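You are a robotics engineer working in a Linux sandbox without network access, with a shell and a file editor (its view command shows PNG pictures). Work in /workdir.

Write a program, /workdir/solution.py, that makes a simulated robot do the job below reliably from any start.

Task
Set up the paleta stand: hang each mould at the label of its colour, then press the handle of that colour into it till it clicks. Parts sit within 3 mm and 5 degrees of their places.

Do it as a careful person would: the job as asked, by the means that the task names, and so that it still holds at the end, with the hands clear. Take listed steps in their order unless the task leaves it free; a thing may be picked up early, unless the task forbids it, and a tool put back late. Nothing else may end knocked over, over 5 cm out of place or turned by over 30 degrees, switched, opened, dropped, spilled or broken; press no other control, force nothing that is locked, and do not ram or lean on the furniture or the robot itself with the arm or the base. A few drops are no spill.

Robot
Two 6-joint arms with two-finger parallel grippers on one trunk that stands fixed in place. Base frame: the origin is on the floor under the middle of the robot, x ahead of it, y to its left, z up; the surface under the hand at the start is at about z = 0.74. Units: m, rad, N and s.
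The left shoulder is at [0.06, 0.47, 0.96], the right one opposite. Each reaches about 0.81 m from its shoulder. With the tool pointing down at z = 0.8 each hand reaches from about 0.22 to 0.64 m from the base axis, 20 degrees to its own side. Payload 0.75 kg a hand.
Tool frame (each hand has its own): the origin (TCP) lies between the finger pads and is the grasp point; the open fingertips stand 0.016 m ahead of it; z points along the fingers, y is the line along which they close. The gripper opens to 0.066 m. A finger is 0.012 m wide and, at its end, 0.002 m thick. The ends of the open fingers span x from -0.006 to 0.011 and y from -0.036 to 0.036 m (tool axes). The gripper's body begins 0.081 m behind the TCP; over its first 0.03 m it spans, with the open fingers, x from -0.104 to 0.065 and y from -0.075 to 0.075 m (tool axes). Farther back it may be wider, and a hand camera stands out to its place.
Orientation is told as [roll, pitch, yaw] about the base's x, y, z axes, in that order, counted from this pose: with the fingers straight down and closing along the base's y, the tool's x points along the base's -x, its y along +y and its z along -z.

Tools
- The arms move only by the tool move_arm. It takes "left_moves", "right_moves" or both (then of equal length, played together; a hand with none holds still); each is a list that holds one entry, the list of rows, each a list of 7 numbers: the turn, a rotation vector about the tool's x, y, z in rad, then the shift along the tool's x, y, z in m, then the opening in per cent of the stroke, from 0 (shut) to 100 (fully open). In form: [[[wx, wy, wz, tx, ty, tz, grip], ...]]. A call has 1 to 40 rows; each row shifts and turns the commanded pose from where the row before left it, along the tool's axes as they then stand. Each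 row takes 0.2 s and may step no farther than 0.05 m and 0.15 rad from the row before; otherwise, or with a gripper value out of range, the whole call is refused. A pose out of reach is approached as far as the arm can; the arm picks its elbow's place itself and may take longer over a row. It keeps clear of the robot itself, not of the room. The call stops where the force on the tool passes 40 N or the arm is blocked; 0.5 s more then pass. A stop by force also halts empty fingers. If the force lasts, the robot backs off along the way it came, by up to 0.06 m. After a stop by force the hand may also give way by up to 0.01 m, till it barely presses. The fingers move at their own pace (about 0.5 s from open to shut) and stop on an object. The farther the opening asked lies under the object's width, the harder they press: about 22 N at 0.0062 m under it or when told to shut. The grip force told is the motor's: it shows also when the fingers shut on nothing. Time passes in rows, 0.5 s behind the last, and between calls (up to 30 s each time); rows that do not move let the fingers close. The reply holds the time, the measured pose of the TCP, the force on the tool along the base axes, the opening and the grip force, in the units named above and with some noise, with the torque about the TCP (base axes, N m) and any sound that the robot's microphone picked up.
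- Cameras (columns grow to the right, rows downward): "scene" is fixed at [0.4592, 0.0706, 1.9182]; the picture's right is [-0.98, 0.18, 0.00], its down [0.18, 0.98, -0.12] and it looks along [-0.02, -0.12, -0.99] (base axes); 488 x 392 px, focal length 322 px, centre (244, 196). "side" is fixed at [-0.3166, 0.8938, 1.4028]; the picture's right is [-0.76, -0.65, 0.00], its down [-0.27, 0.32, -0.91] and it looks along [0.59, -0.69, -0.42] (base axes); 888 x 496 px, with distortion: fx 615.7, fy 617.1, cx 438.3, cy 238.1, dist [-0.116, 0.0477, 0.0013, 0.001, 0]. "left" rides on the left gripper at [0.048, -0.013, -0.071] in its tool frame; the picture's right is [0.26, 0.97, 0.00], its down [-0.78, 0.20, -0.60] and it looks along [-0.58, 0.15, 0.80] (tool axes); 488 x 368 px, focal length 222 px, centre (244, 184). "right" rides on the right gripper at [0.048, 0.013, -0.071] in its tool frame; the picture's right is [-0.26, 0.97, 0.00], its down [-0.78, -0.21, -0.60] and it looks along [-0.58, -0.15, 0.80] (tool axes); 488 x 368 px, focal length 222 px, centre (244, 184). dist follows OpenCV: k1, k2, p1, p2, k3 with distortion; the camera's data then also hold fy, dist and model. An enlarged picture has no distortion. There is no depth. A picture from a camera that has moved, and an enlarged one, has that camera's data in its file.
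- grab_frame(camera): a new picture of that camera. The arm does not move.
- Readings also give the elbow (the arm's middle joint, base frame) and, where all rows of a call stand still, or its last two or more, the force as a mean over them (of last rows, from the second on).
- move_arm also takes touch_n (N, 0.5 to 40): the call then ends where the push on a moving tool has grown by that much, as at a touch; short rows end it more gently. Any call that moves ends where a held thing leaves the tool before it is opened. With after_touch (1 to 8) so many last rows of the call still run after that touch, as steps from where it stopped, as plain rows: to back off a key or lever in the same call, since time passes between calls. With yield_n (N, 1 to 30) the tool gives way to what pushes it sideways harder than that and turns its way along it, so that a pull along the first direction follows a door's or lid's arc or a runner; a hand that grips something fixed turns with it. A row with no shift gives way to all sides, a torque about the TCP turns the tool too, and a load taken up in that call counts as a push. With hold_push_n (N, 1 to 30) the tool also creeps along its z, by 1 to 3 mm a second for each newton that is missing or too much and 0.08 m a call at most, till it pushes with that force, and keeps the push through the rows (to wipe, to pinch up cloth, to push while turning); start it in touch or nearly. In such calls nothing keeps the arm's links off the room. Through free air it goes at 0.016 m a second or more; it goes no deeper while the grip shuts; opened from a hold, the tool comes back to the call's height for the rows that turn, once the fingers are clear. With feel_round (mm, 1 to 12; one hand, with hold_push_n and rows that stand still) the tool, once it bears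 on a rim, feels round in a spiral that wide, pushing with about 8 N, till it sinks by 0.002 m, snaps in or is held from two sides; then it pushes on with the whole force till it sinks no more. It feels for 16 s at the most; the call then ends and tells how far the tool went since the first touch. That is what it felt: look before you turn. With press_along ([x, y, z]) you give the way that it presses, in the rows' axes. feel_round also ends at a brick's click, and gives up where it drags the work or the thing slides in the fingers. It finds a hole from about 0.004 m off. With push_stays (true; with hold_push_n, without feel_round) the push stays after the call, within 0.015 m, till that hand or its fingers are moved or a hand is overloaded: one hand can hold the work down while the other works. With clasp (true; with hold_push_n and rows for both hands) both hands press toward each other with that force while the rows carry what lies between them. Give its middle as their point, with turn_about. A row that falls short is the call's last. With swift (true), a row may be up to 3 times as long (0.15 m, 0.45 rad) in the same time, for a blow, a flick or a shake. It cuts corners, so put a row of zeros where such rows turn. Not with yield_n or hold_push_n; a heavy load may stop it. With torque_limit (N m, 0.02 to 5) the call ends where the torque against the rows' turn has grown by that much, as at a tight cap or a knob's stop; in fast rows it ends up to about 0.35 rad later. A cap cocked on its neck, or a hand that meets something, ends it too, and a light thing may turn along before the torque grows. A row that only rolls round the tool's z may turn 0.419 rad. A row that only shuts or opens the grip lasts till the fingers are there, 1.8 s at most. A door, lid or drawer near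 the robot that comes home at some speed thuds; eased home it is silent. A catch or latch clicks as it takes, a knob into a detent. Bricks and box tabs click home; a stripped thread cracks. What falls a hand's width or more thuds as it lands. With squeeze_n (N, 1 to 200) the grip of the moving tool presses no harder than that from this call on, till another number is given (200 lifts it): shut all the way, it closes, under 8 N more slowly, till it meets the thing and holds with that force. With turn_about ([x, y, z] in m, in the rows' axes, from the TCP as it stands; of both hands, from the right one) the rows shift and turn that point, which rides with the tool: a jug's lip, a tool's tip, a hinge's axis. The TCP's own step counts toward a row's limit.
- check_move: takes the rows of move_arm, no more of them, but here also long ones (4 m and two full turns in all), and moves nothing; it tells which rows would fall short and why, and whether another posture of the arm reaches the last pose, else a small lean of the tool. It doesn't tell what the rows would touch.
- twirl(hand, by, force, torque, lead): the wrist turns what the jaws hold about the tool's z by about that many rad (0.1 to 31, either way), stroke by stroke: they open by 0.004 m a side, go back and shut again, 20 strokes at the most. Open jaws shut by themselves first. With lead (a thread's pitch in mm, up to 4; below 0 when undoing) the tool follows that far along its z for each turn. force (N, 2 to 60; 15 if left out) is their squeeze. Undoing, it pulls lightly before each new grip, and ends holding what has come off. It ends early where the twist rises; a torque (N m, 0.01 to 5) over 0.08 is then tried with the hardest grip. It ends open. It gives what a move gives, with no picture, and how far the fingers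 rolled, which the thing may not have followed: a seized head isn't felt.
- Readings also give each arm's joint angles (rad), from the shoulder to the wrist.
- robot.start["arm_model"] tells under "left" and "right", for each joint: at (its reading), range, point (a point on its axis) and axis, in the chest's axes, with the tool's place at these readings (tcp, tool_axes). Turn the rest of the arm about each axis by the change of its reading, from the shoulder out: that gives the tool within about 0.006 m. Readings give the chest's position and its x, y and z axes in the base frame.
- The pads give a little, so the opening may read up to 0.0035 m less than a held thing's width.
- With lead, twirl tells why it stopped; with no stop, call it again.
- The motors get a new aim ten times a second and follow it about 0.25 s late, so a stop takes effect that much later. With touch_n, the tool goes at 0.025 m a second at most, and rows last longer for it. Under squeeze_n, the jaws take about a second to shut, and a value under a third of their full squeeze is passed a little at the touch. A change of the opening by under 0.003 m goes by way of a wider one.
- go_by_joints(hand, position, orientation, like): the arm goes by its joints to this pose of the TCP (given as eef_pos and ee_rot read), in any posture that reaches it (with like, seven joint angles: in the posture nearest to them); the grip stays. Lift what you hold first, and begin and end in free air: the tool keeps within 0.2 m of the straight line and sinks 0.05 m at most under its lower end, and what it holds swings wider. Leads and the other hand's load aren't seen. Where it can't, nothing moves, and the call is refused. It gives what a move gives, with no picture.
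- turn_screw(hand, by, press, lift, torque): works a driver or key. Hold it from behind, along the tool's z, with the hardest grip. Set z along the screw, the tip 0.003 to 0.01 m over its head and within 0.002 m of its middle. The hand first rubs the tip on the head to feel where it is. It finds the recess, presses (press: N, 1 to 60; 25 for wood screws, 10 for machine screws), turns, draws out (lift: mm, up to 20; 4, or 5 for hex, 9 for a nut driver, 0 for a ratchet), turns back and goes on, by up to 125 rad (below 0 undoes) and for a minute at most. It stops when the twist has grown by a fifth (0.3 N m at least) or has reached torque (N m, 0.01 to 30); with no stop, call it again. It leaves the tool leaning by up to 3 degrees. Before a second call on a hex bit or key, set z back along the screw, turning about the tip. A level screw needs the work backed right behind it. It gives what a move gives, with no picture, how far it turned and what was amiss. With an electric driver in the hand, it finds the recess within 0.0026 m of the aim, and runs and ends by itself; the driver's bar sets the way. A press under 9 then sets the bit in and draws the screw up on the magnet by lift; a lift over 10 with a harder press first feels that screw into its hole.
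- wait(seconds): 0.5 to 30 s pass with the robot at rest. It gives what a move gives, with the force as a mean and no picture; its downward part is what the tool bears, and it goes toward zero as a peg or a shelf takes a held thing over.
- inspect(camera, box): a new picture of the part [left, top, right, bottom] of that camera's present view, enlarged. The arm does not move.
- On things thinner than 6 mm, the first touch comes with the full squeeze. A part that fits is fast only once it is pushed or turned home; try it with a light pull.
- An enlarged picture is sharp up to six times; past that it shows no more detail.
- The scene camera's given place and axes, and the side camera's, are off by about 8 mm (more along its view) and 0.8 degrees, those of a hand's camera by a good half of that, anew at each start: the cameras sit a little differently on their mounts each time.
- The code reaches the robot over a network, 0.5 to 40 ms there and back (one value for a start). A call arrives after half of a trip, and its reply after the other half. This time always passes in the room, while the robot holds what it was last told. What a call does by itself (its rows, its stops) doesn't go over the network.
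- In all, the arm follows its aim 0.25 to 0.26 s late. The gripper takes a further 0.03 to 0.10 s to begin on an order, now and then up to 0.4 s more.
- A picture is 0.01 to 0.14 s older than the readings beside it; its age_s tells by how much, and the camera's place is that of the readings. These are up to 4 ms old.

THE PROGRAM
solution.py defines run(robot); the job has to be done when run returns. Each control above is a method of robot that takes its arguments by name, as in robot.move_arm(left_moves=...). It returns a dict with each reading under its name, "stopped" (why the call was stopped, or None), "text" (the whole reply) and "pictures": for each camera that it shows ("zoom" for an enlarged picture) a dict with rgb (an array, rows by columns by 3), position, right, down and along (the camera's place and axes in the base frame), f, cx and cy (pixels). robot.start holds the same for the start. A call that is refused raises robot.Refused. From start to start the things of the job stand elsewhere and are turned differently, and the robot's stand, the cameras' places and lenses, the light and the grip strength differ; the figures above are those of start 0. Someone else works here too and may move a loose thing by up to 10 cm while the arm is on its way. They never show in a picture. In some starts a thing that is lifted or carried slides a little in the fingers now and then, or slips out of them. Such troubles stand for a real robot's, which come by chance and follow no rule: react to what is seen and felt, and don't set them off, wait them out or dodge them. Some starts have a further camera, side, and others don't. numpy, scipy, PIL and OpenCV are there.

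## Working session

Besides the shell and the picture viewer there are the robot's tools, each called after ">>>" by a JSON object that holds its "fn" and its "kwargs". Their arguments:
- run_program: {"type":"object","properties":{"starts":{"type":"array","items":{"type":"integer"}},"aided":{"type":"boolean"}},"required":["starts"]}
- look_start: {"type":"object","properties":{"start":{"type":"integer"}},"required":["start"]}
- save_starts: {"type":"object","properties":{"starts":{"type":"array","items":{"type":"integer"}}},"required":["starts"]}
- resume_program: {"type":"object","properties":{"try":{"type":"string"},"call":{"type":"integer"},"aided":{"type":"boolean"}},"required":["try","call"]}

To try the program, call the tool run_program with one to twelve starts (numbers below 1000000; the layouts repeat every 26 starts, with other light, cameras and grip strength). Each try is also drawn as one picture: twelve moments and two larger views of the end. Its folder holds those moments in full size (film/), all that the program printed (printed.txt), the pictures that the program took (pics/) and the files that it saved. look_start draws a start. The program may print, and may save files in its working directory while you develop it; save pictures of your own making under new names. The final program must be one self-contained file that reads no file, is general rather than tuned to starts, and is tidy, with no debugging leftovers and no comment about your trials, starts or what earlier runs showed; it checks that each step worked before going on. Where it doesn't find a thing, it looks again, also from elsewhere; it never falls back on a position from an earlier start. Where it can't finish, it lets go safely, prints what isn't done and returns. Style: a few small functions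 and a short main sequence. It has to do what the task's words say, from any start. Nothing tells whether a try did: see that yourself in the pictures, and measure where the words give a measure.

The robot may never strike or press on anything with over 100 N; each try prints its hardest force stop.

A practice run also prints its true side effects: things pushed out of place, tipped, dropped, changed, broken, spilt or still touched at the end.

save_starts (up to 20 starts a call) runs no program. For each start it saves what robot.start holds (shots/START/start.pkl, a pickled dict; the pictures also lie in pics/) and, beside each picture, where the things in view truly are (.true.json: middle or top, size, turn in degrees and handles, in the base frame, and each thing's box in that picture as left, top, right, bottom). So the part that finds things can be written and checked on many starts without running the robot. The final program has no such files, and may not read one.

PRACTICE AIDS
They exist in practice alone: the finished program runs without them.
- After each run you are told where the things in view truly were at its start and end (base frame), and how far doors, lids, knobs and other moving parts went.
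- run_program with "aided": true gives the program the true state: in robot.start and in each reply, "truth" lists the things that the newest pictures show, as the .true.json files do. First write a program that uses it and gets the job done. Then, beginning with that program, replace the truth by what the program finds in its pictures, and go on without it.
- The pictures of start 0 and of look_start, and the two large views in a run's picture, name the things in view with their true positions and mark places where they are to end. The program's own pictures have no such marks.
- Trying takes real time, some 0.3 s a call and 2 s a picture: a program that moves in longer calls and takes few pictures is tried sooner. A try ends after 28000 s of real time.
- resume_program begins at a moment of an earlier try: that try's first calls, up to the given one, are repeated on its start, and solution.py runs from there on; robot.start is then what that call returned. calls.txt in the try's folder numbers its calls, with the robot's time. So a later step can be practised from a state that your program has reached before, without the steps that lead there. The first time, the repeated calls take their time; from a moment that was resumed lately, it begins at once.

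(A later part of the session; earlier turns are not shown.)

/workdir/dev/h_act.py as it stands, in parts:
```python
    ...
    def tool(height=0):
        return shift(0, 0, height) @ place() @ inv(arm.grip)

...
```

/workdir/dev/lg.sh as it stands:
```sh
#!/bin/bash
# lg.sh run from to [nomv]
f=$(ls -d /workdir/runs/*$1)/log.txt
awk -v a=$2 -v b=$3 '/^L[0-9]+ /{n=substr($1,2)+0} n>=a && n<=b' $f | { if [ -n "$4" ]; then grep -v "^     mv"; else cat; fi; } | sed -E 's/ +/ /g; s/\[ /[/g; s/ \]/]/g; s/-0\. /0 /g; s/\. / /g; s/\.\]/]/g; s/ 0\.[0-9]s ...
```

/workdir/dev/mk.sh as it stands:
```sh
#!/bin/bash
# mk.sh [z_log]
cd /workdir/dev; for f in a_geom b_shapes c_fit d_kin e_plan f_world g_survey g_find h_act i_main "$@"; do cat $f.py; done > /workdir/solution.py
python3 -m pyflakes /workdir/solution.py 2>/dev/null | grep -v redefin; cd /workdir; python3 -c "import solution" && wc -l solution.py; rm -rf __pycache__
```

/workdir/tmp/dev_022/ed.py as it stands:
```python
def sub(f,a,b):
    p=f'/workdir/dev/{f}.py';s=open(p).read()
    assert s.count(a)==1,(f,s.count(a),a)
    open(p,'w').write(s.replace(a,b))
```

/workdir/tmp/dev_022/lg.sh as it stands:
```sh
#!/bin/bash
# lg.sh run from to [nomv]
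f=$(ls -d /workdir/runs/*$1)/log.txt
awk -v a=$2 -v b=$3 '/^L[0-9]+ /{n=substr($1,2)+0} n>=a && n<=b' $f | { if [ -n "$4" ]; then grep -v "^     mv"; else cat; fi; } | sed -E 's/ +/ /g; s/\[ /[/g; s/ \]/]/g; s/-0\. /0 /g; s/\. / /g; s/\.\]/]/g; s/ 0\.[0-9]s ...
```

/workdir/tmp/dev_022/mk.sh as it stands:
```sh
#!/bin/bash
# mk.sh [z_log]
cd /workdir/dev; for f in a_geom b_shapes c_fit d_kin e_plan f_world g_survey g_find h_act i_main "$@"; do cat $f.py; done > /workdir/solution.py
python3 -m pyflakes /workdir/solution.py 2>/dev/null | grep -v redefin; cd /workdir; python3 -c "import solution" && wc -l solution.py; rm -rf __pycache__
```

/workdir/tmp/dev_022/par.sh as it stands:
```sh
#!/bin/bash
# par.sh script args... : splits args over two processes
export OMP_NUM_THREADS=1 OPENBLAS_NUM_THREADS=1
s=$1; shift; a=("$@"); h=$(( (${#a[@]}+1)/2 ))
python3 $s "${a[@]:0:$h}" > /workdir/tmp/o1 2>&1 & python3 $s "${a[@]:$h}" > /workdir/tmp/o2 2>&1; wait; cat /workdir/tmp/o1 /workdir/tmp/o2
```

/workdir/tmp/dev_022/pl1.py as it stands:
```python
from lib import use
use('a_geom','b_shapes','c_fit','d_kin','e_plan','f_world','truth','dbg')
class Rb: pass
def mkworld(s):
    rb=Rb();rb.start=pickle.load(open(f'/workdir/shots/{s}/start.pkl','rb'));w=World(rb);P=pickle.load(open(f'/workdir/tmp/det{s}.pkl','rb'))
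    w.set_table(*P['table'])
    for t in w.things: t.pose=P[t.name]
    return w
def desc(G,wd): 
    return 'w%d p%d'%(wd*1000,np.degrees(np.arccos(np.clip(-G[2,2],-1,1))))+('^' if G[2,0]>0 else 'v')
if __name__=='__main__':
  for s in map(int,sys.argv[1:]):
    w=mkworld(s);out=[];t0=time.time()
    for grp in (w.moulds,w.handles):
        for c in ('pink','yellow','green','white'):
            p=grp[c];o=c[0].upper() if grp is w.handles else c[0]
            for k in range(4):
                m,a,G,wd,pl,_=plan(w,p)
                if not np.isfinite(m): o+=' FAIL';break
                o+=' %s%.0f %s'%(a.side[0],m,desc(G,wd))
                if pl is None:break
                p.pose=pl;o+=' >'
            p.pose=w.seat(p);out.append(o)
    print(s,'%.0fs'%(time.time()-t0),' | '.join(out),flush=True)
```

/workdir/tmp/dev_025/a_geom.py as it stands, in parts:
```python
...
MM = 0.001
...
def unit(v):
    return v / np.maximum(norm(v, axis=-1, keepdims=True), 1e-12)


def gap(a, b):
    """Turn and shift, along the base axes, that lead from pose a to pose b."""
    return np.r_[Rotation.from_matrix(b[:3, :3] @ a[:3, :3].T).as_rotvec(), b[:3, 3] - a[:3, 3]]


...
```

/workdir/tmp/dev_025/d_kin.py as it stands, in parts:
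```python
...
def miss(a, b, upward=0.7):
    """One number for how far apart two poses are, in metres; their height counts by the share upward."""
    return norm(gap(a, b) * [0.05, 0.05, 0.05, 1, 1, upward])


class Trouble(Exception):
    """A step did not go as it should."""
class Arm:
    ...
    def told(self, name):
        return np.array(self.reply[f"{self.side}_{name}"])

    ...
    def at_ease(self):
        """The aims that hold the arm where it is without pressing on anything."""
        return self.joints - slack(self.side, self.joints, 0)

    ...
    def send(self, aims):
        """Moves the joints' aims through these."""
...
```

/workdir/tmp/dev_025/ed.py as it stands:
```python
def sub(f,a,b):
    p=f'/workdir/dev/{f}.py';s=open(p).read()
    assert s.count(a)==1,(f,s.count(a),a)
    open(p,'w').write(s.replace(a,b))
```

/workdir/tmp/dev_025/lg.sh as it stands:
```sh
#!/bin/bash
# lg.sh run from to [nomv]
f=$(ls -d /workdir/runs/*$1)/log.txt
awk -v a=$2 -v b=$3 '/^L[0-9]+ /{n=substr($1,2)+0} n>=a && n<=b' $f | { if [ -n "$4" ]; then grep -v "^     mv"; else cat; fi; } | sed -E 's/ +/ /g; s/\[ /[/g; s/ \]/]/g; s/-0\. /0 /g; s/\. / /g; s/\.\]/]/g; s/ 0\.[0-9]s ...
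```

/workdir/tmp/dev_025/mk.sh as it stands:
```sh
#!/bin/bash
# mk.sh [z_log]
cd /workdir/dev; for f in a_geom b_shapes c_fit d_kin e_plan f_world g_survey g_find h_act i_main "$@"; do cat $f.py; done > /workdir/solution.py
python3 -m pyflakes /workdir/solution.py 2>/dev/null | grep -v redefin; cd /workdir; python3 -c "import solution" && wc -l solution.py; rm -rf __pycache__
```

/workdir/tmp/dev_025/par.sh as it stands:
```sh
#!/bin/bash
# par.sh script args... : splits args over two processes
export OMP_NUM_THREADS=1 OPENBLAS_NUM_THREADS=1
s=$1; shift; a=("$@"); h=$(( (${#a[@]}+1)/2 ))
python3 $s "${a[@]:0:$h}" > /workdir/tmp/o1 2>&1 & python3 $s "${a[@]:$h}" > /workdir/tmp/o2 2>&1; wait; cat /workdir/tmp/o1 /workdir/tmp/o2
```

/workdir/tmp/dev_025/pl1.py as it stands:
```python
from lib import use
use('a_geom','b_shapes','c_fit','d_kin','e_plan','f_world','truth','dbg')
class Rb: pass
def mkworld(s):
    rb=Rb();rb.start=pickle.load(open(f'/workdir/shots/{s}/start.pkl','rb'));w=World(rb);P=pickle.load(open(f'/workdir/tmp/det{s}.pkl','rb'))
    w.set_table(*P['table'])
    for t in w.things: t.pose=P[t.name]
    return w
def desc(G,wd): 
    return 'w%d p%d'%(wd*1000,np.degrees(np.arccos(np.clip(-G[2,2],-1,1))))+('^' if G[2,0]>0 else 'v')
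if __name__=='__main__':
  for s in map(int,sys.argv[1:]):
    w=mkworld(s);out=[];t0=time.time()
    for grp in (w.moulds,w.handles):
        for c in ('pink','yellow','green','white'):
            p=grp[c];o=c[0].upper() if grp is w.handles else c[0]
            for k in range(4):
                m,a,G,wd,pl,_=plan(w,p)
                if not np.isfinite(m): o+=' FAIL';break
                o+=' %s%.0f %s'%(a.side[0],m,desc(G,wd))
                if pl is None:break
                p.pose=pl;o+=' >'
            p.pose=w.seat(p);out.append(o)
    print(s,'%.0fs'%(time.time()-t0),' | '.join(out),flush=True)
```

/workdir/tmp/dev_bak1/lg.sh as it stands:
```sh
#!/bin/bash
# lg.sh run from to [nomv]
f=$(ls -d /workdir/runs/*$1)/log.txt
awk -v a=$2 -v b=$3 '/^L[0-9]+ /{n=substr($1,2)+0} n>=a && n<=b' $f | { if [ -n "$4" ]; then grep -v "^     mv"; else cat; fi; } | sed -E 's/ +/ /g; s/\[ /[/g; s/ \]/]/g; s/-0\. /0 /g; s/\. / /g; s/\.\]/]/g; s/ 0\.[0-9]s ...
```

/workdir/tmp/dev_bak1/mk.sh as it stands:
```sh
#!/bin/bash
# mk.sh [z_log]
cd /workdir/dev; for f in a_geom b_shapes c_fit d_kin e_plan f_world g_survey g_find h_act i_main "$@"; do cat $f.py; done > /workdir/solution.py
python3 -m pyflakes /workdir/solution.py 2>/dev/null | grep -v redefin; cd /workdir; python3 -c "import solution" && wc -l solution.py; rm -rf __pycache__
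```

```bash
cd /workdir/dev; python3 - <<'EOF'
from ed import sub
sub('e_plan','rise * 0.05 * MM','rise * 0.07 * MM')
sub('d_kin','''            if gap(self.tool(), aim)[3:] * [1, 1, 0.65] @ unit(gap(start, aim)[3:]) > 7 * MM:
                raise Trouble(f"something is in the {self.side} hand's way")
''','''            lag = gap(self.tool(), aim)[3:] * [1, 1, 0.65] @ unit(gap(start, aim)[3:])
            self.grounded = self.told("ft_force")[2] > 15
            if self.grounded:
                self.send([self.at_ease()])
            if lag > 7 * MM or self.grounded and miss(self.tool(), goal, 1) > 5 * MM:
                raise Trouble(f"something is in the {self.side} hand's way")
''')
sub('d_kin','''            if miss(stops[-1], goal, upward) < within:
''','''            if self.grounded or miss(stops[-1], goal, upward) < within:
''')
sub('d_kin','''        self.deliveries, self.in_step, self.clicked = 0, False, False
''','''        self.deliveries, self.in_step, self.clicked, self.grounded = 0, False, False, False
''')
sub('h_act','''        if miss(arm.tool(), goal(), upward) < (1.3 + 0.3 * attempt) * within:
''','''        if arm.grounded or miss(arm.tool(), goal(), upward) < (1.3 + 0.3 * attempt) * within:
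''')
sub('i_main','''        except (Trouble, robot.Refused) as trouble:''','''        except (Trouble, robot.Refused, np.linalg.LinAlgError) as trouble:''')
sub('h_act','''contextlib.suppress(Trouble, world.robot.Refused)''','''contextlib.suppress(Trouble, world.robot.Refused, np.linalg.LinAlgError)''')
EOF
./par.sh pl1.py $(seq 0 25) | cut -c1-230
```

```text
0 13s p l-4 w56 p45^ | y l-10 w46 p67v > r-3 w56 p45^ | g l-5 w56 p45^ | w l-7 w56 p97v > r-3 w56 p45^ | P r-9 w14 p112v > l-3 w24 p67^ | Y r-9 w9 p90v > r1 w9 p37^ | G r-8 w9 p90v > r-0 w9 p45v | W r2 w24 p0v
1 9s p l-5 w56 p45^ | y l-9 w46 p97v > r-3 w56 p37^ | g l-6 w56 p37^ | w l-7 w56 p82v > r-4 w56 p67^ | P r-9 w14 p90^ > r-2 w24 p82^ | Y r-2 w24 p82^ | G r-0 w24 p45^ | W r2 w24 p7v
2 12s p l-3 w56 p45^ | y l-6 w56 p45^ | g l-6 w56 p45^ | w l-7 w56 p90^ > r-3 w56 p29^ | P r2 w9 p37^ | Y r-10 w24 p90^ > r-2 w24 p82^ | G r-7 w9 p90v > l1 w9 p52^ | W r-9 w14 p105^ > r-2 w24 p82^
3 9s p l-4 w56 p45^ | y l-8 w56 p52^ | g l-5 w56 p37^ | w l-7 w56 p105^ > r-3 w56 p29^ | P r-7 w9 p90v > l1 w9 p52^ | Y r2 w9 p22^ | G r-7 w9 p90v > l1 w9 p52^ | W r-8 w14 p112^ > r-2 w24 p82^
4 12s p l-5 w56 p37^ | y l-9 w46 p82^ > r-3 w56 p45^ | g l-5 w56 p37^ | w l-7 w56 p90^ > r-3 w56 p37^ | P r-10 w14 p90^ > r-3 w24 p67^ | Y r-10 w24 p119v > r-2 w24 p82^ | G r-4 w9 p29^ > l1 w9 p52^ | W r-9 w14 p112^ > r-2 w24 p82^
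5 8s p l-8 w46 p97^ > r-1 w56 p45^ | y l-10 w46 p97^ > r-3 w56 p29^ | g l-7 w56 p29^ | w l-8 w56 p97^ > r-4 w56 p45^ | P r-2 w24 p82^ | Y r-3 w24 p82^ | G r2 w9 p14^ | W r2 w24 p0v
6 9s p l-7 w46 p97^ > r-0 w56 p67^ | y l-9 w46 p90^ > r-3 w56 p45^ | g l-10 w46 p90^ > r-3 w56 p29^ | w l-3 w56 p45^ | P r-8 w14 p97^ > r-2 w24 p82^ | Y r2 w24 p37^ | G r2 w24 p14v | W r-8 w9 p90v > l1 w9 p52^
7 15s p l-7 w46 p97^ > l-1 w56 p37^ | y l-11 w46 p90^ > r-3 w56 p37^ | g l-9 w46 p90^ > l-3 w56 p45^ | w l-10 w56 p97v > r-3 w56 p37^ | P r-8 w24 p112^ > r-3 w24 p59^ | Y r-9 w14 p112v > r-3 w24 p59^ | G r-8 w9 p90v > r1 w9 p29v |
8 11s p l-6 w56 p45^ | y l-9 w46 p82v > r-3 w56 p37^ | g l-3 w56 p45^ | w l-23 w46 p90v > r-3 w56 p29^ | P r-8 w14 p127^ > r-2 w24 p82^ | Y r-1 w24 p82^ | G r-8 w14 p90v > r-2 w24 p75^ | W r-8 w14 p105v > r-2 w24 p82^
9 14s p l-4 w56 p37^ | y l-6 w56 p52^ | g l-5 w56 p37^ | w l-7 w56 p90v > r-4 w56 p67^ | P r-8 w14 p82^ > l-2 w24 p82^ | Y r-9 w14 p119v > l-2 w24 p82^ | G r-8 w14 p105v > l-2 w24 p82^ | W r2 w24 p0v
10 10s p l-7 w46 p75^ > r-1 w56 p59^ | y l-10 w46 p75v > r-3 w56 p37^ | g l-10 w46 p75v > r-4 w56 p52^ | w l-7 w56 p97v > r-3 w56 p29^ | P r-10 w9 p90v > r0 w9 p45^ | Y r-1 w24 p82^ | G r1 w24 p45^ | W r-9 w14 p82^ > r-2 w24 p82^
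11 11s p l-4 w56 p45^ | y l-10 w46 p82v > r-4 w56 p29^ | g l-5 w56 p37^ | w l-11 w56 p119^ > r-3 w56 p45^ | P r-7 w9 p90v > r1 w9 p45^ | Y r-8 w14 p105v > r-2 w24 p82^ | G r-3 w9 p112v > r1 w9 p29^ | W r-7 w9 p90v > r1 w9 p52^
12 9s p l-4 w56 p37^ | y l-10 w46 p82^ > r-4 w56 p45^ | g l-6 w56 p37^ | w l-7 w56 p112^ > r-3 w56 p45^ | P r-9 w14 p90v > l-3 w24 p67^ | Y r-5 w24 p75v | G r-8 w14 p119v > l-2 w24 p82^ | W r2 w24 p29^
13 9s p l-7 w46 p105^ > r-1 w56 p59^ | y l-6 w56 p37^ | g l-9 w46 p75^ > r-3 w56 p45^ | w l-3 w56 p37^ | P r-8 w14 p105v > r-2 w24 p82^ | Y r-4 w24 p67^ | G r-2 w24 p82^ | W r-2 w9 p7^ > l1 w9 p52^
14 13s p l-7 w46 p97^ > r-0 w56 p67^ | y l-10 w46 p67v > r-3 w56 p37^ | g l-9 w56 p97v > r-3 w56 p45^ | w l-9 w56 p90v > r-4 w56 p67^ | P r-9 w14 p75v > r-2 w24 p82^ | Y r2 w24 p7^ | G r2 w24 p29^ | W r-8 w14 p105^ > r-2 w24 p82^
15 11s p l-3 w56 p45^ | y l-9 w46 p90v > r-3 w56 p45^ | g l-4 w56 p67^ | w l-13 w56 p90v > r-3 w56 p45^ | P r-8 w14 p82v > r-2 w24 p75^ | Y r2 w24 p0v | G r2 w9 p29^ | W r-8 w9 p90v > r1 w9 p52^
16 8s p l-9 w46 p90^ > r-0 w56 p67^ | y l-12 w46 p75v > r-4 w56 p45^ | g l-10 w46 p97v > r-3 w56 p45^ | w l-9 w56 p37^ > r-3 w56 p29^ | P r-4 w24 p82^ | Y r-8 w14 p112v > r-2 w24 p82^ | G r1 w24 p37^ | W r-4 w24 p90^
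17 12s p l-5 w56 p45^ | y l-6 w56 p45^ | g l-6 w56 p37^ | w l-7 w56 p105^ > r-3 w56 p29^ | P r-9 w14 p127v > l-2 w24 p82^ | Y r-2 w24 p82^ | G r-7 w9 p90v > l1 w9 p52^ | W r-8 w14 p105v > r-2 w24 p82^
18 22s p l-14 w46 p105^ > r-4 w56 p67v | y r-10 w56 p75v | g r-15 w56 p52^ > r-3 w56 p29^ | w l-16 w56 p112^ > r-7 w56 p67v | P r-3 w24 p82v | Y r2 w24 p0v | G r2 w24 p0v | W r-7 w9 p90v > r1 w9 p22v
19 10s p l-7 w46 p90^ > l-0 w56 p67^ | y l-6 w56 p45^ | g l-5 w56 p52^ | w l-7 w56 p90^ > r-4 w56 p67^ | P r2 w9 p37^ | Y r2 w9 p22^ | G r-15 w14 p82v > l-2 w24 p82^ | W r-4 w9 p97^ > r1 w9 p52^
20 9s p l-5 w56 p37^ | y l-9 w46 p90v > r-3 w56 p45^ | g l-5 w56 p37^ | w l-7 w56 p82v > r-3 w56 p45^ | P r-8 w9 p90v > r0 w9 p45^ | Y r-3 w24 p82^ | G r-2 w9 p14^ > l1 w9 p52^ | W r-28 w14 p90v > r-2 w24 p82^
21 9s p l-7 w46 p97^ > r-0 w56 p67^ | y r-7 w56 p45^ | g l-7 w56 p45^ | w l-7 w56 p97^ > r-3 w56 p29^ | P r2 w24 p0v | Y r-18 w9 p90v > r1 w9 p52^ | G r-8 w14 p112^ > r-2 w24 p82^ | W r-2 w24 p82^
22 23s p l-9 w46 p82v > l-3 w56 p45^ | y l-13 w46 p97v > r-6 w56 p75v | g l-9 w46 p82v > l-3 w56 p45^ | w l-16 w56 p82v > r-7 w56 p90^ > r-3 w56 p37^ | P r-8 w24 p82v | Y r2 w24 p0v | G r-5 w24 p82v | W r-9 w24 p112^ > r-3 w24 p52
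23 10s p l-4 w56 p45^ | y l-5 w56 p45^ | g l-7 w56 p45^ | w l-4 w56 p45^ | P r-9 w14 p105v > l-2 w24 p82^ | Y r2 w9 p14v | G r-7 w9 p90v > l1 w9 p52^ | W r-7 w9 p90v > r1 w9 p22v
24 10s p l-4 w56 p45^ | y l-5 w56 p45^ | g l-6 w56 p45^ | w l-5 w56 p45^ | P r-6 w4 p112v > l0 w9 p59^ | Y r2 w9 p7^ | G r-8 w9 p90v > r-0 w9 p45v | W r-7 w9 p90v > r1 w9 p52^
25 9s p l-5 w56 p52^ | y l-6 w56 p45^ | g l-4 w56 p52^ | w l-14 w46 p90v > r-3 w56 p45^ | P r-7 w9 p90v > r1 w9 p45^ | Y r-7 w9 p90v > r1 w9 p59^ | G r-7 w24 p105v > l-2 w24 p82^ | W r2 w9 p7^
```

```bash
cd /workdir/dev; W=230 ./lg.sh 025_start21 33 34; W=200 ./lg.sh 025_start21 101 104;  W=200 ./lg.sh 025_start18 61 64 1; W=200 ./lg.sh 025_start15 0 200 1 | grep "^##" | grep -v let_go | cut -c1-40 | tr '\n' ';'
```

```text
L33 l t147 d [0 0 0 0 0 -0] st:51/65 yh:36/37 wm:88/90 E[1 4 0] tilt 83/84
## pick wm r-3 w56 p29^ [311.8 -33.6 753.1]
 mv l 674 err [0.4 -0.5 -0.4 0.1 -1.4 -0.7] q [0.59, -0.63, 1.86, -0.0, 1.99, -0.0] F [3.5 1.6 3.9] o52.6
 mv r 383 err [-13.3 -12.7 -38.9 156 -128.2 62] q [0.48, -0.07, 2.33, -1.07, 0.01, 0.64] F [2.9 1.2 0.2] o65.8
!! the right arm fell short
## recover
 mv r 382 err [0.1 0.1 0.4 -0.2 -0.8 -1.2] q [-0.31, -0.62, 1.85, 0.0, 2.0, -0.01] F [-4.2 1.9 -7.2] o65.8
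L34 SURVEY le:123/123 st:413/433 ho:223/235 bo:339/342 gm:69/121 pm:89/92 ym:80/119 wm:85/92 gh:124/135 ph:63/64 yh:78/89 wh:108/110
## pick pm l-8 w56 p105^> [388.5 283.6 766.5]
 mv l 402 err [0 0.4 0 0.3 -0.7 -1.8] q [-0.45, 0.29, 1.67, -0.15, 1.4, -0.7] F [-8.1 2.9 -0.7] o65.8
L101 r t381 d [0 0 0 0 0.1 -0.1] st:32/39 yh:88/102 E[2 3 -0] tilt 98/98
 mv r 41 err [0.2 -0.4 0 2.2 -0.1 0.9] q F [6.7 2.5 -4.8] o7.8
L102 r t384 d [0.1 0.2 -0.1 -0.2 0 0.4] st:73/80 ho:22/22 ym:7/20 load:97/105 d[0.6 -0.7 -0.2 -0.8 -0.3 0.1] E[1 4 1] tilt 98/98 rel[0 0 1]
## lay_down
!! the right arm finds no free way
## recover
 mv r 37 err [0.2 -0.4 0 2.5 0.4 2.3] q F [-0.2 0.2 -6.6] o7.8
L103 SURVEY le:123/123 st:354/364 ho:85/98 bo:342/342 ym:82/118 gh:34/65 ph:55/65 wh:66/66
## lay_down
 mv r 315 err [0 0.1 0 0.7 -4.3 -2.2] q [1.22, 0.65, 1.05, -0.42, 1.68, 1.2] F [-4.4 -13.9 -2.1] o7.8
L104 r t390 d [0.8 -0.1 -0.2 0.2 2.2 0.1] st:98/106 bo:50/63 wh:28/28 load:105/110 d[-0.3 0.3 0.1 0 0.2 0.3] E[1 5 -1] tilt 69/70 rel[-1 1 -1]
 mv r 114 err [-0.3 -0.2 0 0.1 -1.4 0.2] q F [0.7 2.7 2.8] o7.8
L61 l t248 d [0 0 0 0 0 -0.2] st:30/44 bo:51/65 gm:35/35 pm:30/30 wm:92/92 E[-8 -6 1] tilt 83/84
## peek
L62 l t250 d [0 0 0 0 0 0] bo:37/37 wh:0/128 E[168 803 5] tilt 89/90
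 examined wh wh:0/128 wh:0/128 [wh -]
!! the white handle is not where it seemed to be
## recover
L63 SURVEY le:115/115 st:348/357 ho:169/228 ho:174/229 bo:339/339 gm:87/109 pm:83/105 ym:94/109 wm:84/91 gh:66/66 ph:115/126 yh:64/64 [wh 52/126 m-8] [wh 52/126 m-8]
## peek
L64 r t269 d [0.1 -0.5 0.3 2.8 1.4 0.9] wm:51/58
## peek
## peek;## peek;## pick gm l-3 w56 p45^ [410.7 194.1 766;## hang;## pick pm l-6 w56 p37^ [414.4 338.6 766;## hang;## pick ym l-5 w56 p45^ [409.5 122.5 765;## lay_down;## pick ym l-6 w56 p45^ [610.2 258.3 752;## hang;## pick wm l-7 w56 p82v> [412.3 266.5 76;## lay_down;## pick wm r-3 w56 p45^ [270.5 100.8 754;## hang;## pick gh r2 w9 p29^ [328.8 -473.5 815.;## press;## pick ph r-7 w9 p90v> [488.8 -457.4 75;## lay_down;## pick ph r1 w9 p29^ [552.7 -588.3 766];## press;## pick yh r2 w24 p0v [333.9 -382.1 817.;## press;## pick wh r-9 w9 p90v> [538.2 -307.5 75;## lay_down;## pick wh r1 w9 p52^ [610 -423.4 764.3];## press;
```

```bash
cd /workdir/dev; ./mk.sh z_log
```

```text
1768 solution.py
```

>>> {"fn": "run_program", "kwargs": {"starts": [17,20,6,8,10,23,24,25,0,70,100,126], "aided": true}}

```text
start 17: the program ran to its end; ended at 481 s after 437 calls; force stops 0; side effects: none; picture: runs/026_start17/film.png
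truly, at the start (base frame, m): paleta stand middle [0.439, 0.003, 0.779], turned -95.0 degrees; green paleta mould middle [0.405, 0.295, 0.765], turned -91.0 degrees; pink paleta mould middle [0.409, 0.439, 0.765], turned -91.0 degrees; yellow paleta mould middle [0.404, 0.223, 0.765], turned -91.0 degrees; white paleta mould middle [0.407, 0.367, 0.765], turned -91.0 degrees; green paleta handle middle [0.472, -0.574, 0.758], turned -146.0 degrees; pink paleta handle middle [0.555, -0.297, 0.758], turned -24.0 degrees; yellow paleta handle middle [0.331, -0.18, 0.758], turned -152.0 degrees; white paleta handle middle [0.493, -0.283, 0.758], turned -23.0 degrees; mould board middle [0.406, 0.331, 0.748], turned -91.0 degrees; handle holder middle [0.375, -0.293, 0.78], turned -79.0 degrees; paleta leaflet middle [0.672, -0.024, 0.873], turned -104.0 degrees
truly, at the end (base frame, m): paleta stand middle [0.439, 0.003, 0.779], turned -95.0 degrees; green paleta mould middle [0.448, 0.108, 0.796], turned -95.0 degrees; pink paleta mould middle [0.441, 0.037, 0.796], turned 85.0 degrees; yellow paleta mould middle [0.437, -0.031, 0.796], turned 85.0 degrees; white paleta mould middle [0.43, -0.102, 0.796], turned 85.0 degrees; green paleta handle middle [0.448, 0.108, 0.831], turned -95.0 degrees; pink paleta handle middle [0.441, 0.037, 0.831], turned 85.0 degrees; yellow paleta handle middle [0.437, -0.031, 0.831], turned 86.0 degrees; white paleta handle middle [0.43, -0.102, 0.831], turned -95.0 degrees
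L14 the green mould has slid in the fingers
L50 the right arm finds no free way
L85 the pink handle has slid in the fingers
gml-5 pml-9 yml-3 wml-8> wmr-4 wmr-4 ghr-7> ghl1 phr-9> phl-2 yhr-3 whr-8> whr1 | looks 132 cpu 90 real 891

start 20: the program ran to its end; ended at 507 s after 453 calls; force stops 0; side effects: none; picture: runs/026_start20/film.png
truly, at the start (base frame, m): paleta stand middle [0.548, -0.041, 0.779], turned -93.0 degrees; green paleta mould middle [0.511, 0.25, 0.765], turned -87.0 degrees; pink paleta mould middle [0.503, 0.394, 0.765], turned -87.0 degrees; yellow paleta mould middle [0.514, 0.178, 0.765], turned -87.0 degrees; white paleta mould middle [0.507, 0.322, 0.765], turned -87.0 degrees; green paleta handle middle [0.442, -0.44, 0.796], turned 109.0 degrees; pink paleta handle middle [0.596, -0.455, 0.764], turned -83.0 degrees; yellow paleta handle middle [0.372, -0.364, 0.758], turned -16.0 degrees; white paleta handle middle [0.573, -0.211, 0.763], turned 168.0 degrees; mould board middle [0.509, 0.286, 0.748], turned -87.0 degrees
truly, at the end (base frame, m): paleta stand middle [0.548, -0.041, 0.779], turned -93.0 degrees; green paleta mould middle [0.553, 0.064, 0.796], turned 87.0 degrees; pink paleta mould middle [0.55, -0.005, 0.796], turned 87.0 degrees; yellow paleta mould middle [0.546, -0.075, 0.796], turned 87.0 degrees; white paleta mould middle [0.542, -0.145, 0.796], turned 87.0 degrees; green paleta handle middle [0.553, 0.064, 0.831], turned 87.0 degrees; pink paleta handle middle [0.55, -0.005, 0.831], turned 87.0 degrees; yellow paleta handle middle [0.546, -0.075, 0.831], turned 87.0 degrees; white paleta handle middle [0.542, -0.145, 0.831], turned 87.0 degrees
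L48 the white mould is not where it was
L110 the fingers missed the white handle
L113 there is less room at the white handle than it seemed
gml-3 pml-8 yml-7> ymr-3 wml-7> wml-7> wmr-3 ghr-3> ghl1 phr-3 yhr-2 whr-14> whr-13> whr-9> whr-2 | looks 134 cpu 88 real 906

start 6: the program ran to its end; ended at 467 s after 446 calls; force stops 0; side effects: none; picture: runs/026_start6/film.png
truly, at the start (base frame, m): paleta stand middle [0.51, -0.043, 0.779], turned 105.0 degrees; green paleta mould middle [0.449, 0.24, 0.765], turned -88.0 degrees; pink paleta mould middle [0.443, 0.384, 0.765], turned -88.0 degrees; yellow paleta mould middle [0.451, 0.168, 0.765], turned -88.0 degrees; white paleta mould middle [0.446, 0.312, 0.765], turned -88.0 degrees; green paleta handle middle [0.387, -0.422, 0.816], turned -76.0 degrees; pink paleta handle middle [0.548, -0.407, 0.756], turned 76.0 degrees; yellow paleta handle middle [0.365, -0.334, 0.816], turned -76.0 degrees; white paleta handle middle [0.613, -0.307, 0.758], turned 61.0 degrees; handle holder middle [0.414, -0.368, 0.78], turned -76.0 degrees; mould board middle [0.447, 0.276, 0.748], turned -88.0 degrees; paleta leaflet middle [0.734, -0.022, 0.873], turned -92.0 degrees
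truly, at the end (base frame, m): paleta stand middle [0.51, -0.043, 0.779], turned 105.0 degrees; green paleta mould middle [0.537, -0.144, 0.796], turned 105.0 degrees; pink paleta mould middle [0.519, -0.077, 0.796], turned 104.0 degrees; yellow paleta mould middle [0.502, -0.009, 0.796], turned 105.0 degrees; white paleta mould middle [0.485, 0.058, 0.796], turned 105.0 degrees; green paleta handle middle [0.537, -0.144, 0.831], turned -75.0 degrees; pink paleta handle middle [0.519, -0.077, 0.831], turned -76.0 degrees; yellow paleta handle middle [0.502, -0.009, 0.831], turned 105.0 degrees; white paleta handle middle [0.485, 0.058, 0.831], turned -75.0 degrees
L110 the yellow handle has slid in the fingers
gml-7> gmr-0 yml-4> ymr-0 wml-5 pml-9> pmr-6 ghr2 phr-7> phr1 yhr2 whr-8> whl1 | looks 136 cpu 81 real 872

start 8: the program ran to its end; ended at 629 s after 582 calls; force stops 0; side effects: none; picture: runs/026_start8/film.png
truly, at the start (base frame, m): paleta stand middle [0.495, -0.048, 0.779], turned -73.0 degrees; green paleta mould middle [0.466, 0.252, 0.765], turned -95.0 degrees; pink paleta mould middle [0.48, 0.396, 0.765], turned -95.0 degrees; yellow paleta mould middle [0.46, 0.181, 0.765], turned -95.0 degrees; white paleta mould middle [0.473, 0.324, 0.765], turned -95.0 degrees; green paleta handle middle [0.347, -0.451, 0.764], turned -128.0 degrees; pink paleta handle middle [0.607, -0.436, 0.758], turned 120.0 degrees; yellow paleta handle middle [0.564, -0.245, 0.756], turned 63.0 degrees; white paleta handle middle [0.57, -0.365, 0.758], turned -21.0 degrees; mould board middle [0.47, 0.288, 0.748], turned -95.0 degrees; handle holder middle [0.446, -0.355, 0.78], turned -102.0 degrees; paleta leaflet middle [0.719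, -0.024, 0.873], turned -92.0 degrees
truly, at the end (base frame, m): paleta stand middle [0.495, -0.048, 0.779], turned -73.0 degrees; green paleta mould middle [0.463, 0.053, 0.796], turned 107.0 degrees; pink paleta mould middle [0.485, -0.013, 0.796], turned 107.0 degrees; yellow paleta mould middle [0.505, -0.081, 0.796], turned 106.0 degrees; white paleta mould middle [0.525, -0.148, 0.796], turned 107.0 degrees; green paleta handle middle [0.179, -0.137, 0.056], turned 107.0 degrees; pink paleta handle middle [0.485, -0.013, 0.831], turned 107.0 degrees; yellow paleta handle middle [0.505, -0.081, 0.831], turned 106.0 degrees; white paleta handle middle [0.525, -0.148, 0.831], turned 107.0 degrees; mould board middle [0.47, 0.288, 0.748], turned -95.0 degrees; paleta leaflet middle [0.719, -0.024, 0.873], turned -92.0 degrees; handle holder middle [0.446, -0.355, 0.78], turned -102.0 degrees
L76 something is in the right hand's way
L92 the right arm was stopped: stopped in row 7 (right hand): the held thing left the tool; th
L96 the yellow handle is not where it was
L121 the right arm was stopped: stopped in row 2 (right hand): the held thing left the tool; th
L128 the fingers missed the green handle
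L139 the green handle is not where it was
L155 the fingers missed the green handle
L161 the fingers missed the green handle
L163 the green handle is not where it was
L168 the fingers missed the green handle
ion.py", line 1680, in run
    print(trouble)
    ~~~~~^^^^^^^^^
  File "solution.py", line 1693, in print
    if STATE['n']>=10 and isinstance(a[0],Exception): raise RuntimeError('too many')
                                                      ^^^^^^^^^^^^^^^^^^^^^^^^^^^^^^
RuntimeError: too many

gml-3 yml-5> ymr-0 pml-9> pmr-3 wml-7> wmr-4 ghr-4 phr-8> phr-2 yhr-7> whr-8> whr-6 ghr-6 ghl2 phr-2 ghl2 yhr-9 ghl2 ghl2 ghl2 ghl2 | looks 168 cpu 109 real 1111

start 10: the program ran to its end; ended at 533 s after 487 calls; force stops 0; side effects: none; picture: runs/026_start10/film.png
truly, at the start (base frame, m): paleta stand middle [0.584, -0.136, 0.779], turned -84.0 degrees; green paleta mould middle [0.498, 0.144, 0.765], turned -90.0 degrees; pink paleta mould middle [0.498, 0.288, 0.765], turned -90.0 degrees; yellow paleta mould middle [0.498, 0.072, 0.765], turned -90.0 degrees; white paleta mould middle [0.498, 0.216, 0.765], turned -90.0 degrees; green paleta handle middle [0.415, -0.483, 0.807], turned 82.0 degrees; pink paleta handle middle [0.707, -0.479, 0.758], turned 27.0 degrees; yellow paleta handle middle [0.449, -0.3, 0.758], turned -119.0 degrees; white paleta handle middle [0.618, -0.424, 0.756], turned 85.0 degrees; mould board middle [0.498, 0.18, 0.748], turned -90.0 degrees; handle holder middle [0.49, -0.453, 0.78], turned -94.0 degrees
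truly, at the end (base frame, m): paleta stand middle [0.584, -0.136, 0.779], turned -84.0 degrees; green paleta mould middle [0.573, -0.03, 0.796], turned 96.0 degrees; pink paleta mould middle [0.581, -0.1, 0.796], turned 96.0 degrees; yellow paleta mould middle [0.589, -0.169, 0.796], turned 96.0 degrees; white paleta mould middle [0.595, -0.24, 0.796], turned 97.0 degrees; green paleta handle middle [0.573, -0.03, 0.831], turned -83.0 degrees; pink paleta handle middle [0.581, -0.1, 0.831], turned 96.0 degrees; yellow paleta handle middle [0.589, -0.169, 0.831], turned 97.0 degrees; white paleta handle middle [0.595, -0.24, 0.831], turned -82.0 degrees
gml-7> gmr-1 yml-5> ymr-0 pml-9> pmr-3 wml-9> wmr-4 ghr1 yhr-2 whr-9> whr-1 phr-12> phr-2 | looks 148 cpu 73 real 923

start 23: the program ran to its end; ended at 468 s after 418 calls; force stops 0; side effects: none; picture: runs/026_start23/film.png
truly, at the start (base frame, m): paleta stand middle [0.444, -0.001, 0.779], turned -110.0 degrees; green paleta mould middle [0.411, 0.287, 0.765], turned -95.0 degrees; pink paleta mould middle [0.424, 0.431, 0.765], turned -95.0 degrees; yellow paleta mould middle [0.405, 0.215, 0.765], turned -95.0 degrees; white paleta mould middle [0.418, 0.359, 0.765], turned -95.0 degrees; green paleta handle middle [0.39, -0.471, 0.758], turned -173.0 degrees; pink paleta handle middle [0.579, -0.324, 0.758], turned -58.0 degrees; yellow paleta handle middle [0.383, -0.246, 0.81], turned -70.0 degrees; white paleta handle middle [0.523, -0.274, 0.758], turned 99.0 degrees; handle holder middle [0.38, -0.299, 0.78], turned -93.0 degrees; mould board middle [0.415, 0.323, 0.748], turned -95.0 degrees; paleta leaflet middle [0.68, 0.032, 0.873], turned -82.0 degrees
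truly, at the end (base frame, m): paleta stand middle [0.444, -0.001, 0.779], turned -110.0 degrees; green paleta mould middle [0.48, 0.097, 0.796], turned 70.0 degrees; pink paleta mould middle [0.457, 0.031, 0.796], turned 70.0 degrees; yellow paleta mould middle [0.433, -0.034, 0.796], turned 70.0 degrees; white paleta mould middle [0.41, -0.1, 0.796], turned 70.0 degrees; green paleta handle middle [0.48, 0.097, 0.831], turned -110.0 degrees; pink paleta handle middle [0.457, 0.031, 0.831], turned -110.0 degrees; yellow paleta handle middle [0.433, -0.034, 0.831], turned -110.0 degrees; white paleta handle middle [0.41, -0.1, 0.831], turned 70.0 degrees
L30 the yellow mould has slid in the fingers
L36 the yellow mould is not where it was
L80 the right arm finds no free way
gml-4 pml-7 yml-3 wml-2 yml-3 ghr-7> ghl1 yhr2 phr-8> phl-2 whr-8> whr-3 | looks 123 cpu 84 real 881

start 24: the program ran to its end; ended at 375 s after 348 calls; force stops 0; side effects: none; picture: runs/026_start24/film.png
truly, at the start (base frame, m): paleta stand middle [0.424, 0.01, 0.779], turned -102.0 degrees; green paleta mould middle [0.443, 0.3, 0.765], turned -88.0 degrees; pink paleta mould middle [0.437, 0.443, 0.765], turned -88.0 degrees; yellow paleta mould middle [0.446, 0.228, 0.765], turned -88.0 degrees; white paleta mould middle [0.44, 0.371, 0.765], turned -88.0 degrees; green paleta handle middle [0.447, -0.439, 0.758], turned -83.0 degrees; pink paleta handle middle [0.61, -0.339, 0.771], turned 19.0 degrees; yellow paleta handle middle [0.311, -0.209, 0.796], turned 33.0 degrees; white paleta handle middle [0.538, -0.26, 0.758], turned -119.0 degrees; handle holder middle [0.388, -0.304, 0.78], turned -88.0 degrees; mould board middle [0.441, 0.336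, 0.748], turned -88.0 degrees; paleta leaflet middle [0.672, -0.003, 0.873], turned -92.0 degrees
truly, at the end (base frame, m): paleta stand middle [0.424, 0.01, 0.779], turned -102.0 degrees; green paleta mould middle [0.445, 0.113, 0.796], turned 78.0 degrees; pink paleta mould middle [0.431, 0.045, 0.796], turned 78.0 degrees; yellow paleta mould middle [0.416, -0.024, 0.796], turned 78.0 degrees; white paleta mould middle [0.402, -0.092, 0.796], turned 78.0 degrees; green paleta handle middle [0.445, 0.113, 0.831], turned -102.0 degrees; pink paleta handle middle [0.431, 0.045, 0.831], turned -102.0 degrees; yellow paleta handle middle [0.416, -0.024, 0.831], turned -101.0 degrees; white paleta handle middle [0.402, -0.092, 0.831], turned -103.0 degrees
gml-3 pml-6 yml-3 wml-4 ghr-7> ghr1 phr-6> phr1 yhr2 whr-7> whr0 | looks 106 cpu 56 real 743

start 25: the program ran to its end; ended at 402 s after 376 calls; force stops 0; side effects: none; picture: runs/026_start25/film.png
truly, at the start (base frame, m): paleta stand middle [0.499, 0.002, 0.779], turned -98.0 degrees; green paleta mould middle [0.43, 0.293, 0.765], turned -80.0 degrees; pink paleta mould middle [0.406, 0.435, 0.765], turned -80.0 degrees; yellow paleta mould middle [0.442, 0.222, 0.765], turned -80.0 degrees; white paleta mould middle [0.418, 0.364, 0.765], turned -80.0 degrees; green paleta handle middle [0.379, -0.491, 0.758], turned -105.0 degrees; pink paleta handle middle [0.478, -0.461, 0.756], turned 156.0 degrees; yellow paleta handle middle [0.315, -0.267, 0.756], turned 77.0 degrees; white paleta handle middle [0.481, -0.293, 0.816], turned -101.0 degrees; mould board middle [0.424, 0.328, 0.748], turned -80.0 degrees; handle holder middle [0.433, -0.329, 0.78], turned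 -101.0 degrees; paleta leaflet middle [0.725, 0.033, 0.873], turned -92.0 degrees
truly, at the end (base frame, m): paleta stand middle [0.499, 0.002, 0.779], turned -98.0 degrees; green paleta mould middle [0.514, 0.106, 0.796], turned 82.0 degrees; pink paleta mould middle [0.503, 0.037, 0.796], turned 82.0 degrees; yellow paleta mould middle [0.494, -0.034, 0.796], turned 83.0 degrees; white paleta mould middle [0.486, -0.102, 0.796], turned 83.0 degrees; green paleta handle middle [0.514, 0.106, 0.831], turned -98.0 degrees; pink paleta handle middle [0.503, 0.037, 0.831], turned 82.0 degrees; yellow paleta handle middle [0.494, -0.034, 0.831], turned -97.0 degrees; white paleta handle middle [0.486, -0.102, 0.831], turned 82.0 degrees
gml-4 pml-7 yml-4 wml-7> wmr-3 ghr-8> ghl-2 phr-7> phr1 yhr-8> yhr1 whr2 | looks 116 cpu 59 real 756

start 0: the program ran to its end; ended at 453 s after 404 calls; force stops 0; side effects: none; picture: runs/026_start0/film.png
truly, at the start (base frame, m): paleta stand middle [0.503, -0.073, 0.779], turned -107.0 degrees; green paleta mould middle [0.528, 0.238, 0.765], turned -73.0 degrees; pink paleta mould middle [0.486, 0.376, 0.765], turned -73.0 degrees; yellow paleta mould middle [0.55, 0.169, 0.765], turned -73.0 degrees; white paleta mould middle [0.507, 0.307, 0.765], turned -73.0 degrees; green paleta handle middle [0.367, -0.535, 0.758], turned 112.0 degrees; pink paleta handle middle [0.652, -0.406, 0.758], turned -71.0 degrees; yellow paleta handle middle [0.405, -0.293, 0.758], turned -31.0 degrees; white paleta handle middle [0.521, -0.351, 0.816], turned -85.0 degrees; handle holder middle [0.485, -0.4, 0.78], turned -85.0 degrees; mould board middle [0.518, 0.273, 0.748], turned -73.0 degrees
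truly, at the end (base frame, m): paleta stand middle [0.503, -0.073, 0.779], turned -107.0 degrees; green paleta mould middle [0.534, 0.028, 0.796], turned 73.0 degrees; pink paleta mould middle [0.514, -0.039, 0.796], turned 73.0 degrees; yellow paleta mould middle [0.492, -0.106, 0.796], turned 73.0 degrees; white paleta mould middle [0.473, -0.173, 0.796], turned 73.0 degrees; green paleta handle middle [0.534, 0.028, 0.831], turned -107.0 degrees; pink paleta handle middle [0.514, -0.039, 0.831], turned -106.0 degrees; yellow paleta handle middle [0.492, -0.106, 0.831], turned 73.0 degrees; white paleta handle middle [0.473, -0.173, 0.831], turned -106.0 degrees
gml-3 pml-6 yml-7> ymr-4 wml-7> wmr-3 ghr-7> ghr1 yhr-7> yhr1 whr2 phr-11> phr-4 | looks 128 cpu 76 real 850

start 70: the program ran to its end; ended at 429 s after 404 calls; force stops 0; side effects: none; picture: runs/026_start70/film.png
truly, at the start (base frame, m): paleta stand middle [0.383, -0.163, 0.779], turned -64.0 degrees; green paleta mould middle [0.379, 0.14, 0.765], turned -68.0 degrees; pink paleta mould middle [0.325, 0.274, 0.765], turned -68.0 degrees; yellow paleta mould middle [0.406, 0.073, 0.765], turned -68.0 degrees; white paleta mould middle [0.352, 0.207, 0.765], turned -68.0 degrees; green paleta handle middle [0.291, -0.515, 0.816], turned -95.0 degrees; pink paleta handle middle [0.457, -0.55, 0.756], turned -8.0 degrees; yellow paleta handle middle [0.299, -0.426, 0.816], turned -95.0 degrees; white paleta handle middle [0.449, -0.455, 0.756], turned 136.0 degrees; handle holder middle [0.335, -0.474, 0.78], turned -95.0 degrees; mould board middle [0.366, 0.174, 0.748], turned -68.0 degrees; paleta leaflet middle [0.637, -0.164, 0.873], turned -90.0 degrees
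truly, at the end (base frame, m): paleta stand middle [0.383, -0.163, 0.779], turned -64.0 degrees; green paleta mould middle [0.336, -0.069, 0.796], turned 116.0 degrees; pink paleta mould middle [0.367, -0.131, 0.796], turned 116.0 degrees; yellow paleta mould middle [0.398, -0.195, 0.796], turned 117.0 degrees; white paleta mould middle [0.429, -0.257, 0.796], turned 116.0 degrees; green paleta handle middle [0.336, -0.069, 0.831], turned 116.0 degrees; pink paleta handle middle [0.367, -0.131, 0.831], turned -65.0 degrees; yellow paleta handle middle [0.398, -0.195, 0.831], turned -64.0 degrees; white paleta handle middle [0.429, -0.257, 0.831], turned 115.0 degrees; handle holder middle [0.335, -0.474, 0.78], turned -95.0 degrees; folded blue t-shirt middle [0.393, 0.548, 0.771], turned -89.0 degrees; folded blue t-shirt middle [0.397, 0.541, 0.75], turned -91.0 degrees
L99 the white handle is not where it was
L104 the white handle is not where it was
ymr-6 gmr-11> gmr-1 pml-17> pmr-6 wml-15> wmr-7 ghr2 phr-5 yhr2 whr-3 whr-7> whr-7> whr1 | looks 124 cpu 92 real 822

start 100: the program ran to its end; ended at 510 s after 496 calls; force stops 0; side effects: none; picture: runs/026_start100/film.png
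truly, at the start (base frame, m): paleta stand middle [0.378, -0.145, 0.779], turned -100.0 degrees; green paleta mould middle [0.351, 0.146, 0.765], turned -91.0 degrees; pink paleta mould middle [0.354, 0.29, 0.765], turned -91.0 degrees; yellow paleta mould middle [0.349, 0.074, 0.765], turned -91.0 degrees; white paleta mould middle [0.353, 0.218, 0.765], turned -91.0 degrees; green paleta handle middle [0.416, -0.598, 0.758], turned 66.0 degrees; pink paleta handle middle [0.5, -0.49, 0.758], turned 132.0 degrees; yellow paleta handle middle [0.285, -0.407, 0.816], turned -84.0 degrees; white paleta handle middle [0.474, -0.324, 0.758], turned 8.0 degrees; mould board middle [0.352, 0.182, 0.748], turned -91.0 degrees; handle holder middle [0.33, -0.448, 0.78], turned -84.0 degrees; paleta leaflet middle [0.631, -0.118, 0.873], turned -90.0 degrees
truly, at the end (base frame, m): paleta stand middle [0.378, -0.145, 0.779], turned -100.0 degrees; green paleta mould middle [0.397, -0.041, 0.796], turned 80.0 degrees; pink paleta mould middle [0.385, -0.111, 0.796], turned 79.0 degrees; yellow paleta mould middle [0.372, -0.179, 0.796], turned -100.0 degrees; white paleta mould middle [0.359, -0.249, 0.796], turned -100.0 degrees; green paleta handle middle [0.397, -0.041, 0.831], turned 80.0 degrees; pink paleta handle middle [0.385, -0.111, 0.831], turned 79.0 degrees; yellow paleta handle middle [0.372, -0.179, 0.831], turned -100.0 degrees; white paleta handle middle [0.359, -0.249, 0.831], turned -101.0 degrees; handle holder middle [0.33, -0.448, 0.78], turned -84.0 degrees; folded blue t-shirt middle [0.393, 0.548, 0.771], turned -89.0 degrees; folded blue t-shirt middle [0.397, 0.541, 0.75], turned -91.0 degrees
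L59 the pink mould has slid in the fingers
L95 the green handle is not where it was
L103 the right arm finds no free way
L105 the right arm finds no free way
gml-7> gml-1 ymr-7> ymr-1 pml-14> pml-7 wml-45> wmr-7> wmr-3 ghr-1 phr-6 yhr2 whr-10> whr-5 ghr-6 | looks 149 cpu 107 real 958

start 126: the program ran to its end; ended at 545 s after 536 calls; force stops 1, the hardest at 40 N; side effects: none; picture: runs/026_start126/film.png
truly, at the start (base frame, m): paleta stand middle [0.378, -0.145, 0.779], turned -100.0 degrees; green paleta mould middle [0.351, 0.146, 0.765], turned -91.0 degrees; pink paleta mould middle [0.354, 0.29, 0.765], turned -91.0 degrees; yellow paleta mould middle [0.349, 0.074, 0.765], turned -91.0 degrees; white paleta mould middle [0.353, 0.218, 0.765], turned -91.0 degrees; green paleta handle middle [0.416, -0.598, 0.758], turned 66.0 degrees; pink paleta handle middle [0.5, -0.49, 0.758], turned 132.0 degrees; yellow paleta handle middle [0.285, -0.407, 0.816], turned -84.0 degrees; white paleta handle middle [0.474, -0.324, 0.758], turned 8.0 degrees; mould board middle [0.352, 0.182, 0.748], turned -91.0 degrees; paleta leaflet middle [0.631, -0.118, 0.873], turned -90.0 degrees; handle holder middle [0.33, -0.448, 0.78], turned -84.0 degrees
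truly, at the end (base frame, m): paleta stand middle [0.378, -0.145, 0.779], turned -100.0 degrees; green paleta mould middle [0.396, -0.041, 0.796], turned 80.0 degrees; pink paleta mould middle [0.385, -0.11, 0.796], turned 79.0 degrees; yellow paleta mould middle [0.372, -0.18, 0.796], turned -100.0 degrees; white paleta mould middle [0.359, -0.248, 0.796], turned -100.0 degrees; green paleta handle middle [0.396, -0.041, 0.831], turned 79.0 degrees; pink paleta handle middle [0.385, -0.11, 0.831], turned 79.0 degrees; yellow paleta handle middle [0.372, -0.18, 0.831], turned 80.0 degrees; white paleta handle middle [0.359, -0.248, 0.831], turned -101.0 degrees; handle holder middle [0.33, -0.448, 0.78], turned -84.0 degrees; folded blue t-shirt middle [0.393, 0.548, 0.771], turned -89.0 degrees; folded blue t-shirt middle [0.397, 0.541, 0.75], turned -91.0 degrees
L60 the pink mould has slid in the fingers
L66 something is in the left hand's way
L111 the right arm finds no free way
L134 the right arm was stopped: stopped in row 1 (right hand): the force on the tool passed its
gml-7> gml-1 ymr-7> ymr-1 pml-14> pml-8 wml-46> wmr-8> wmr-4 ghr-6 phr-6 yhr2 whr-10> whr-7 whr-5 phr-6 | looks 154 cpu 113 real 1032
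```

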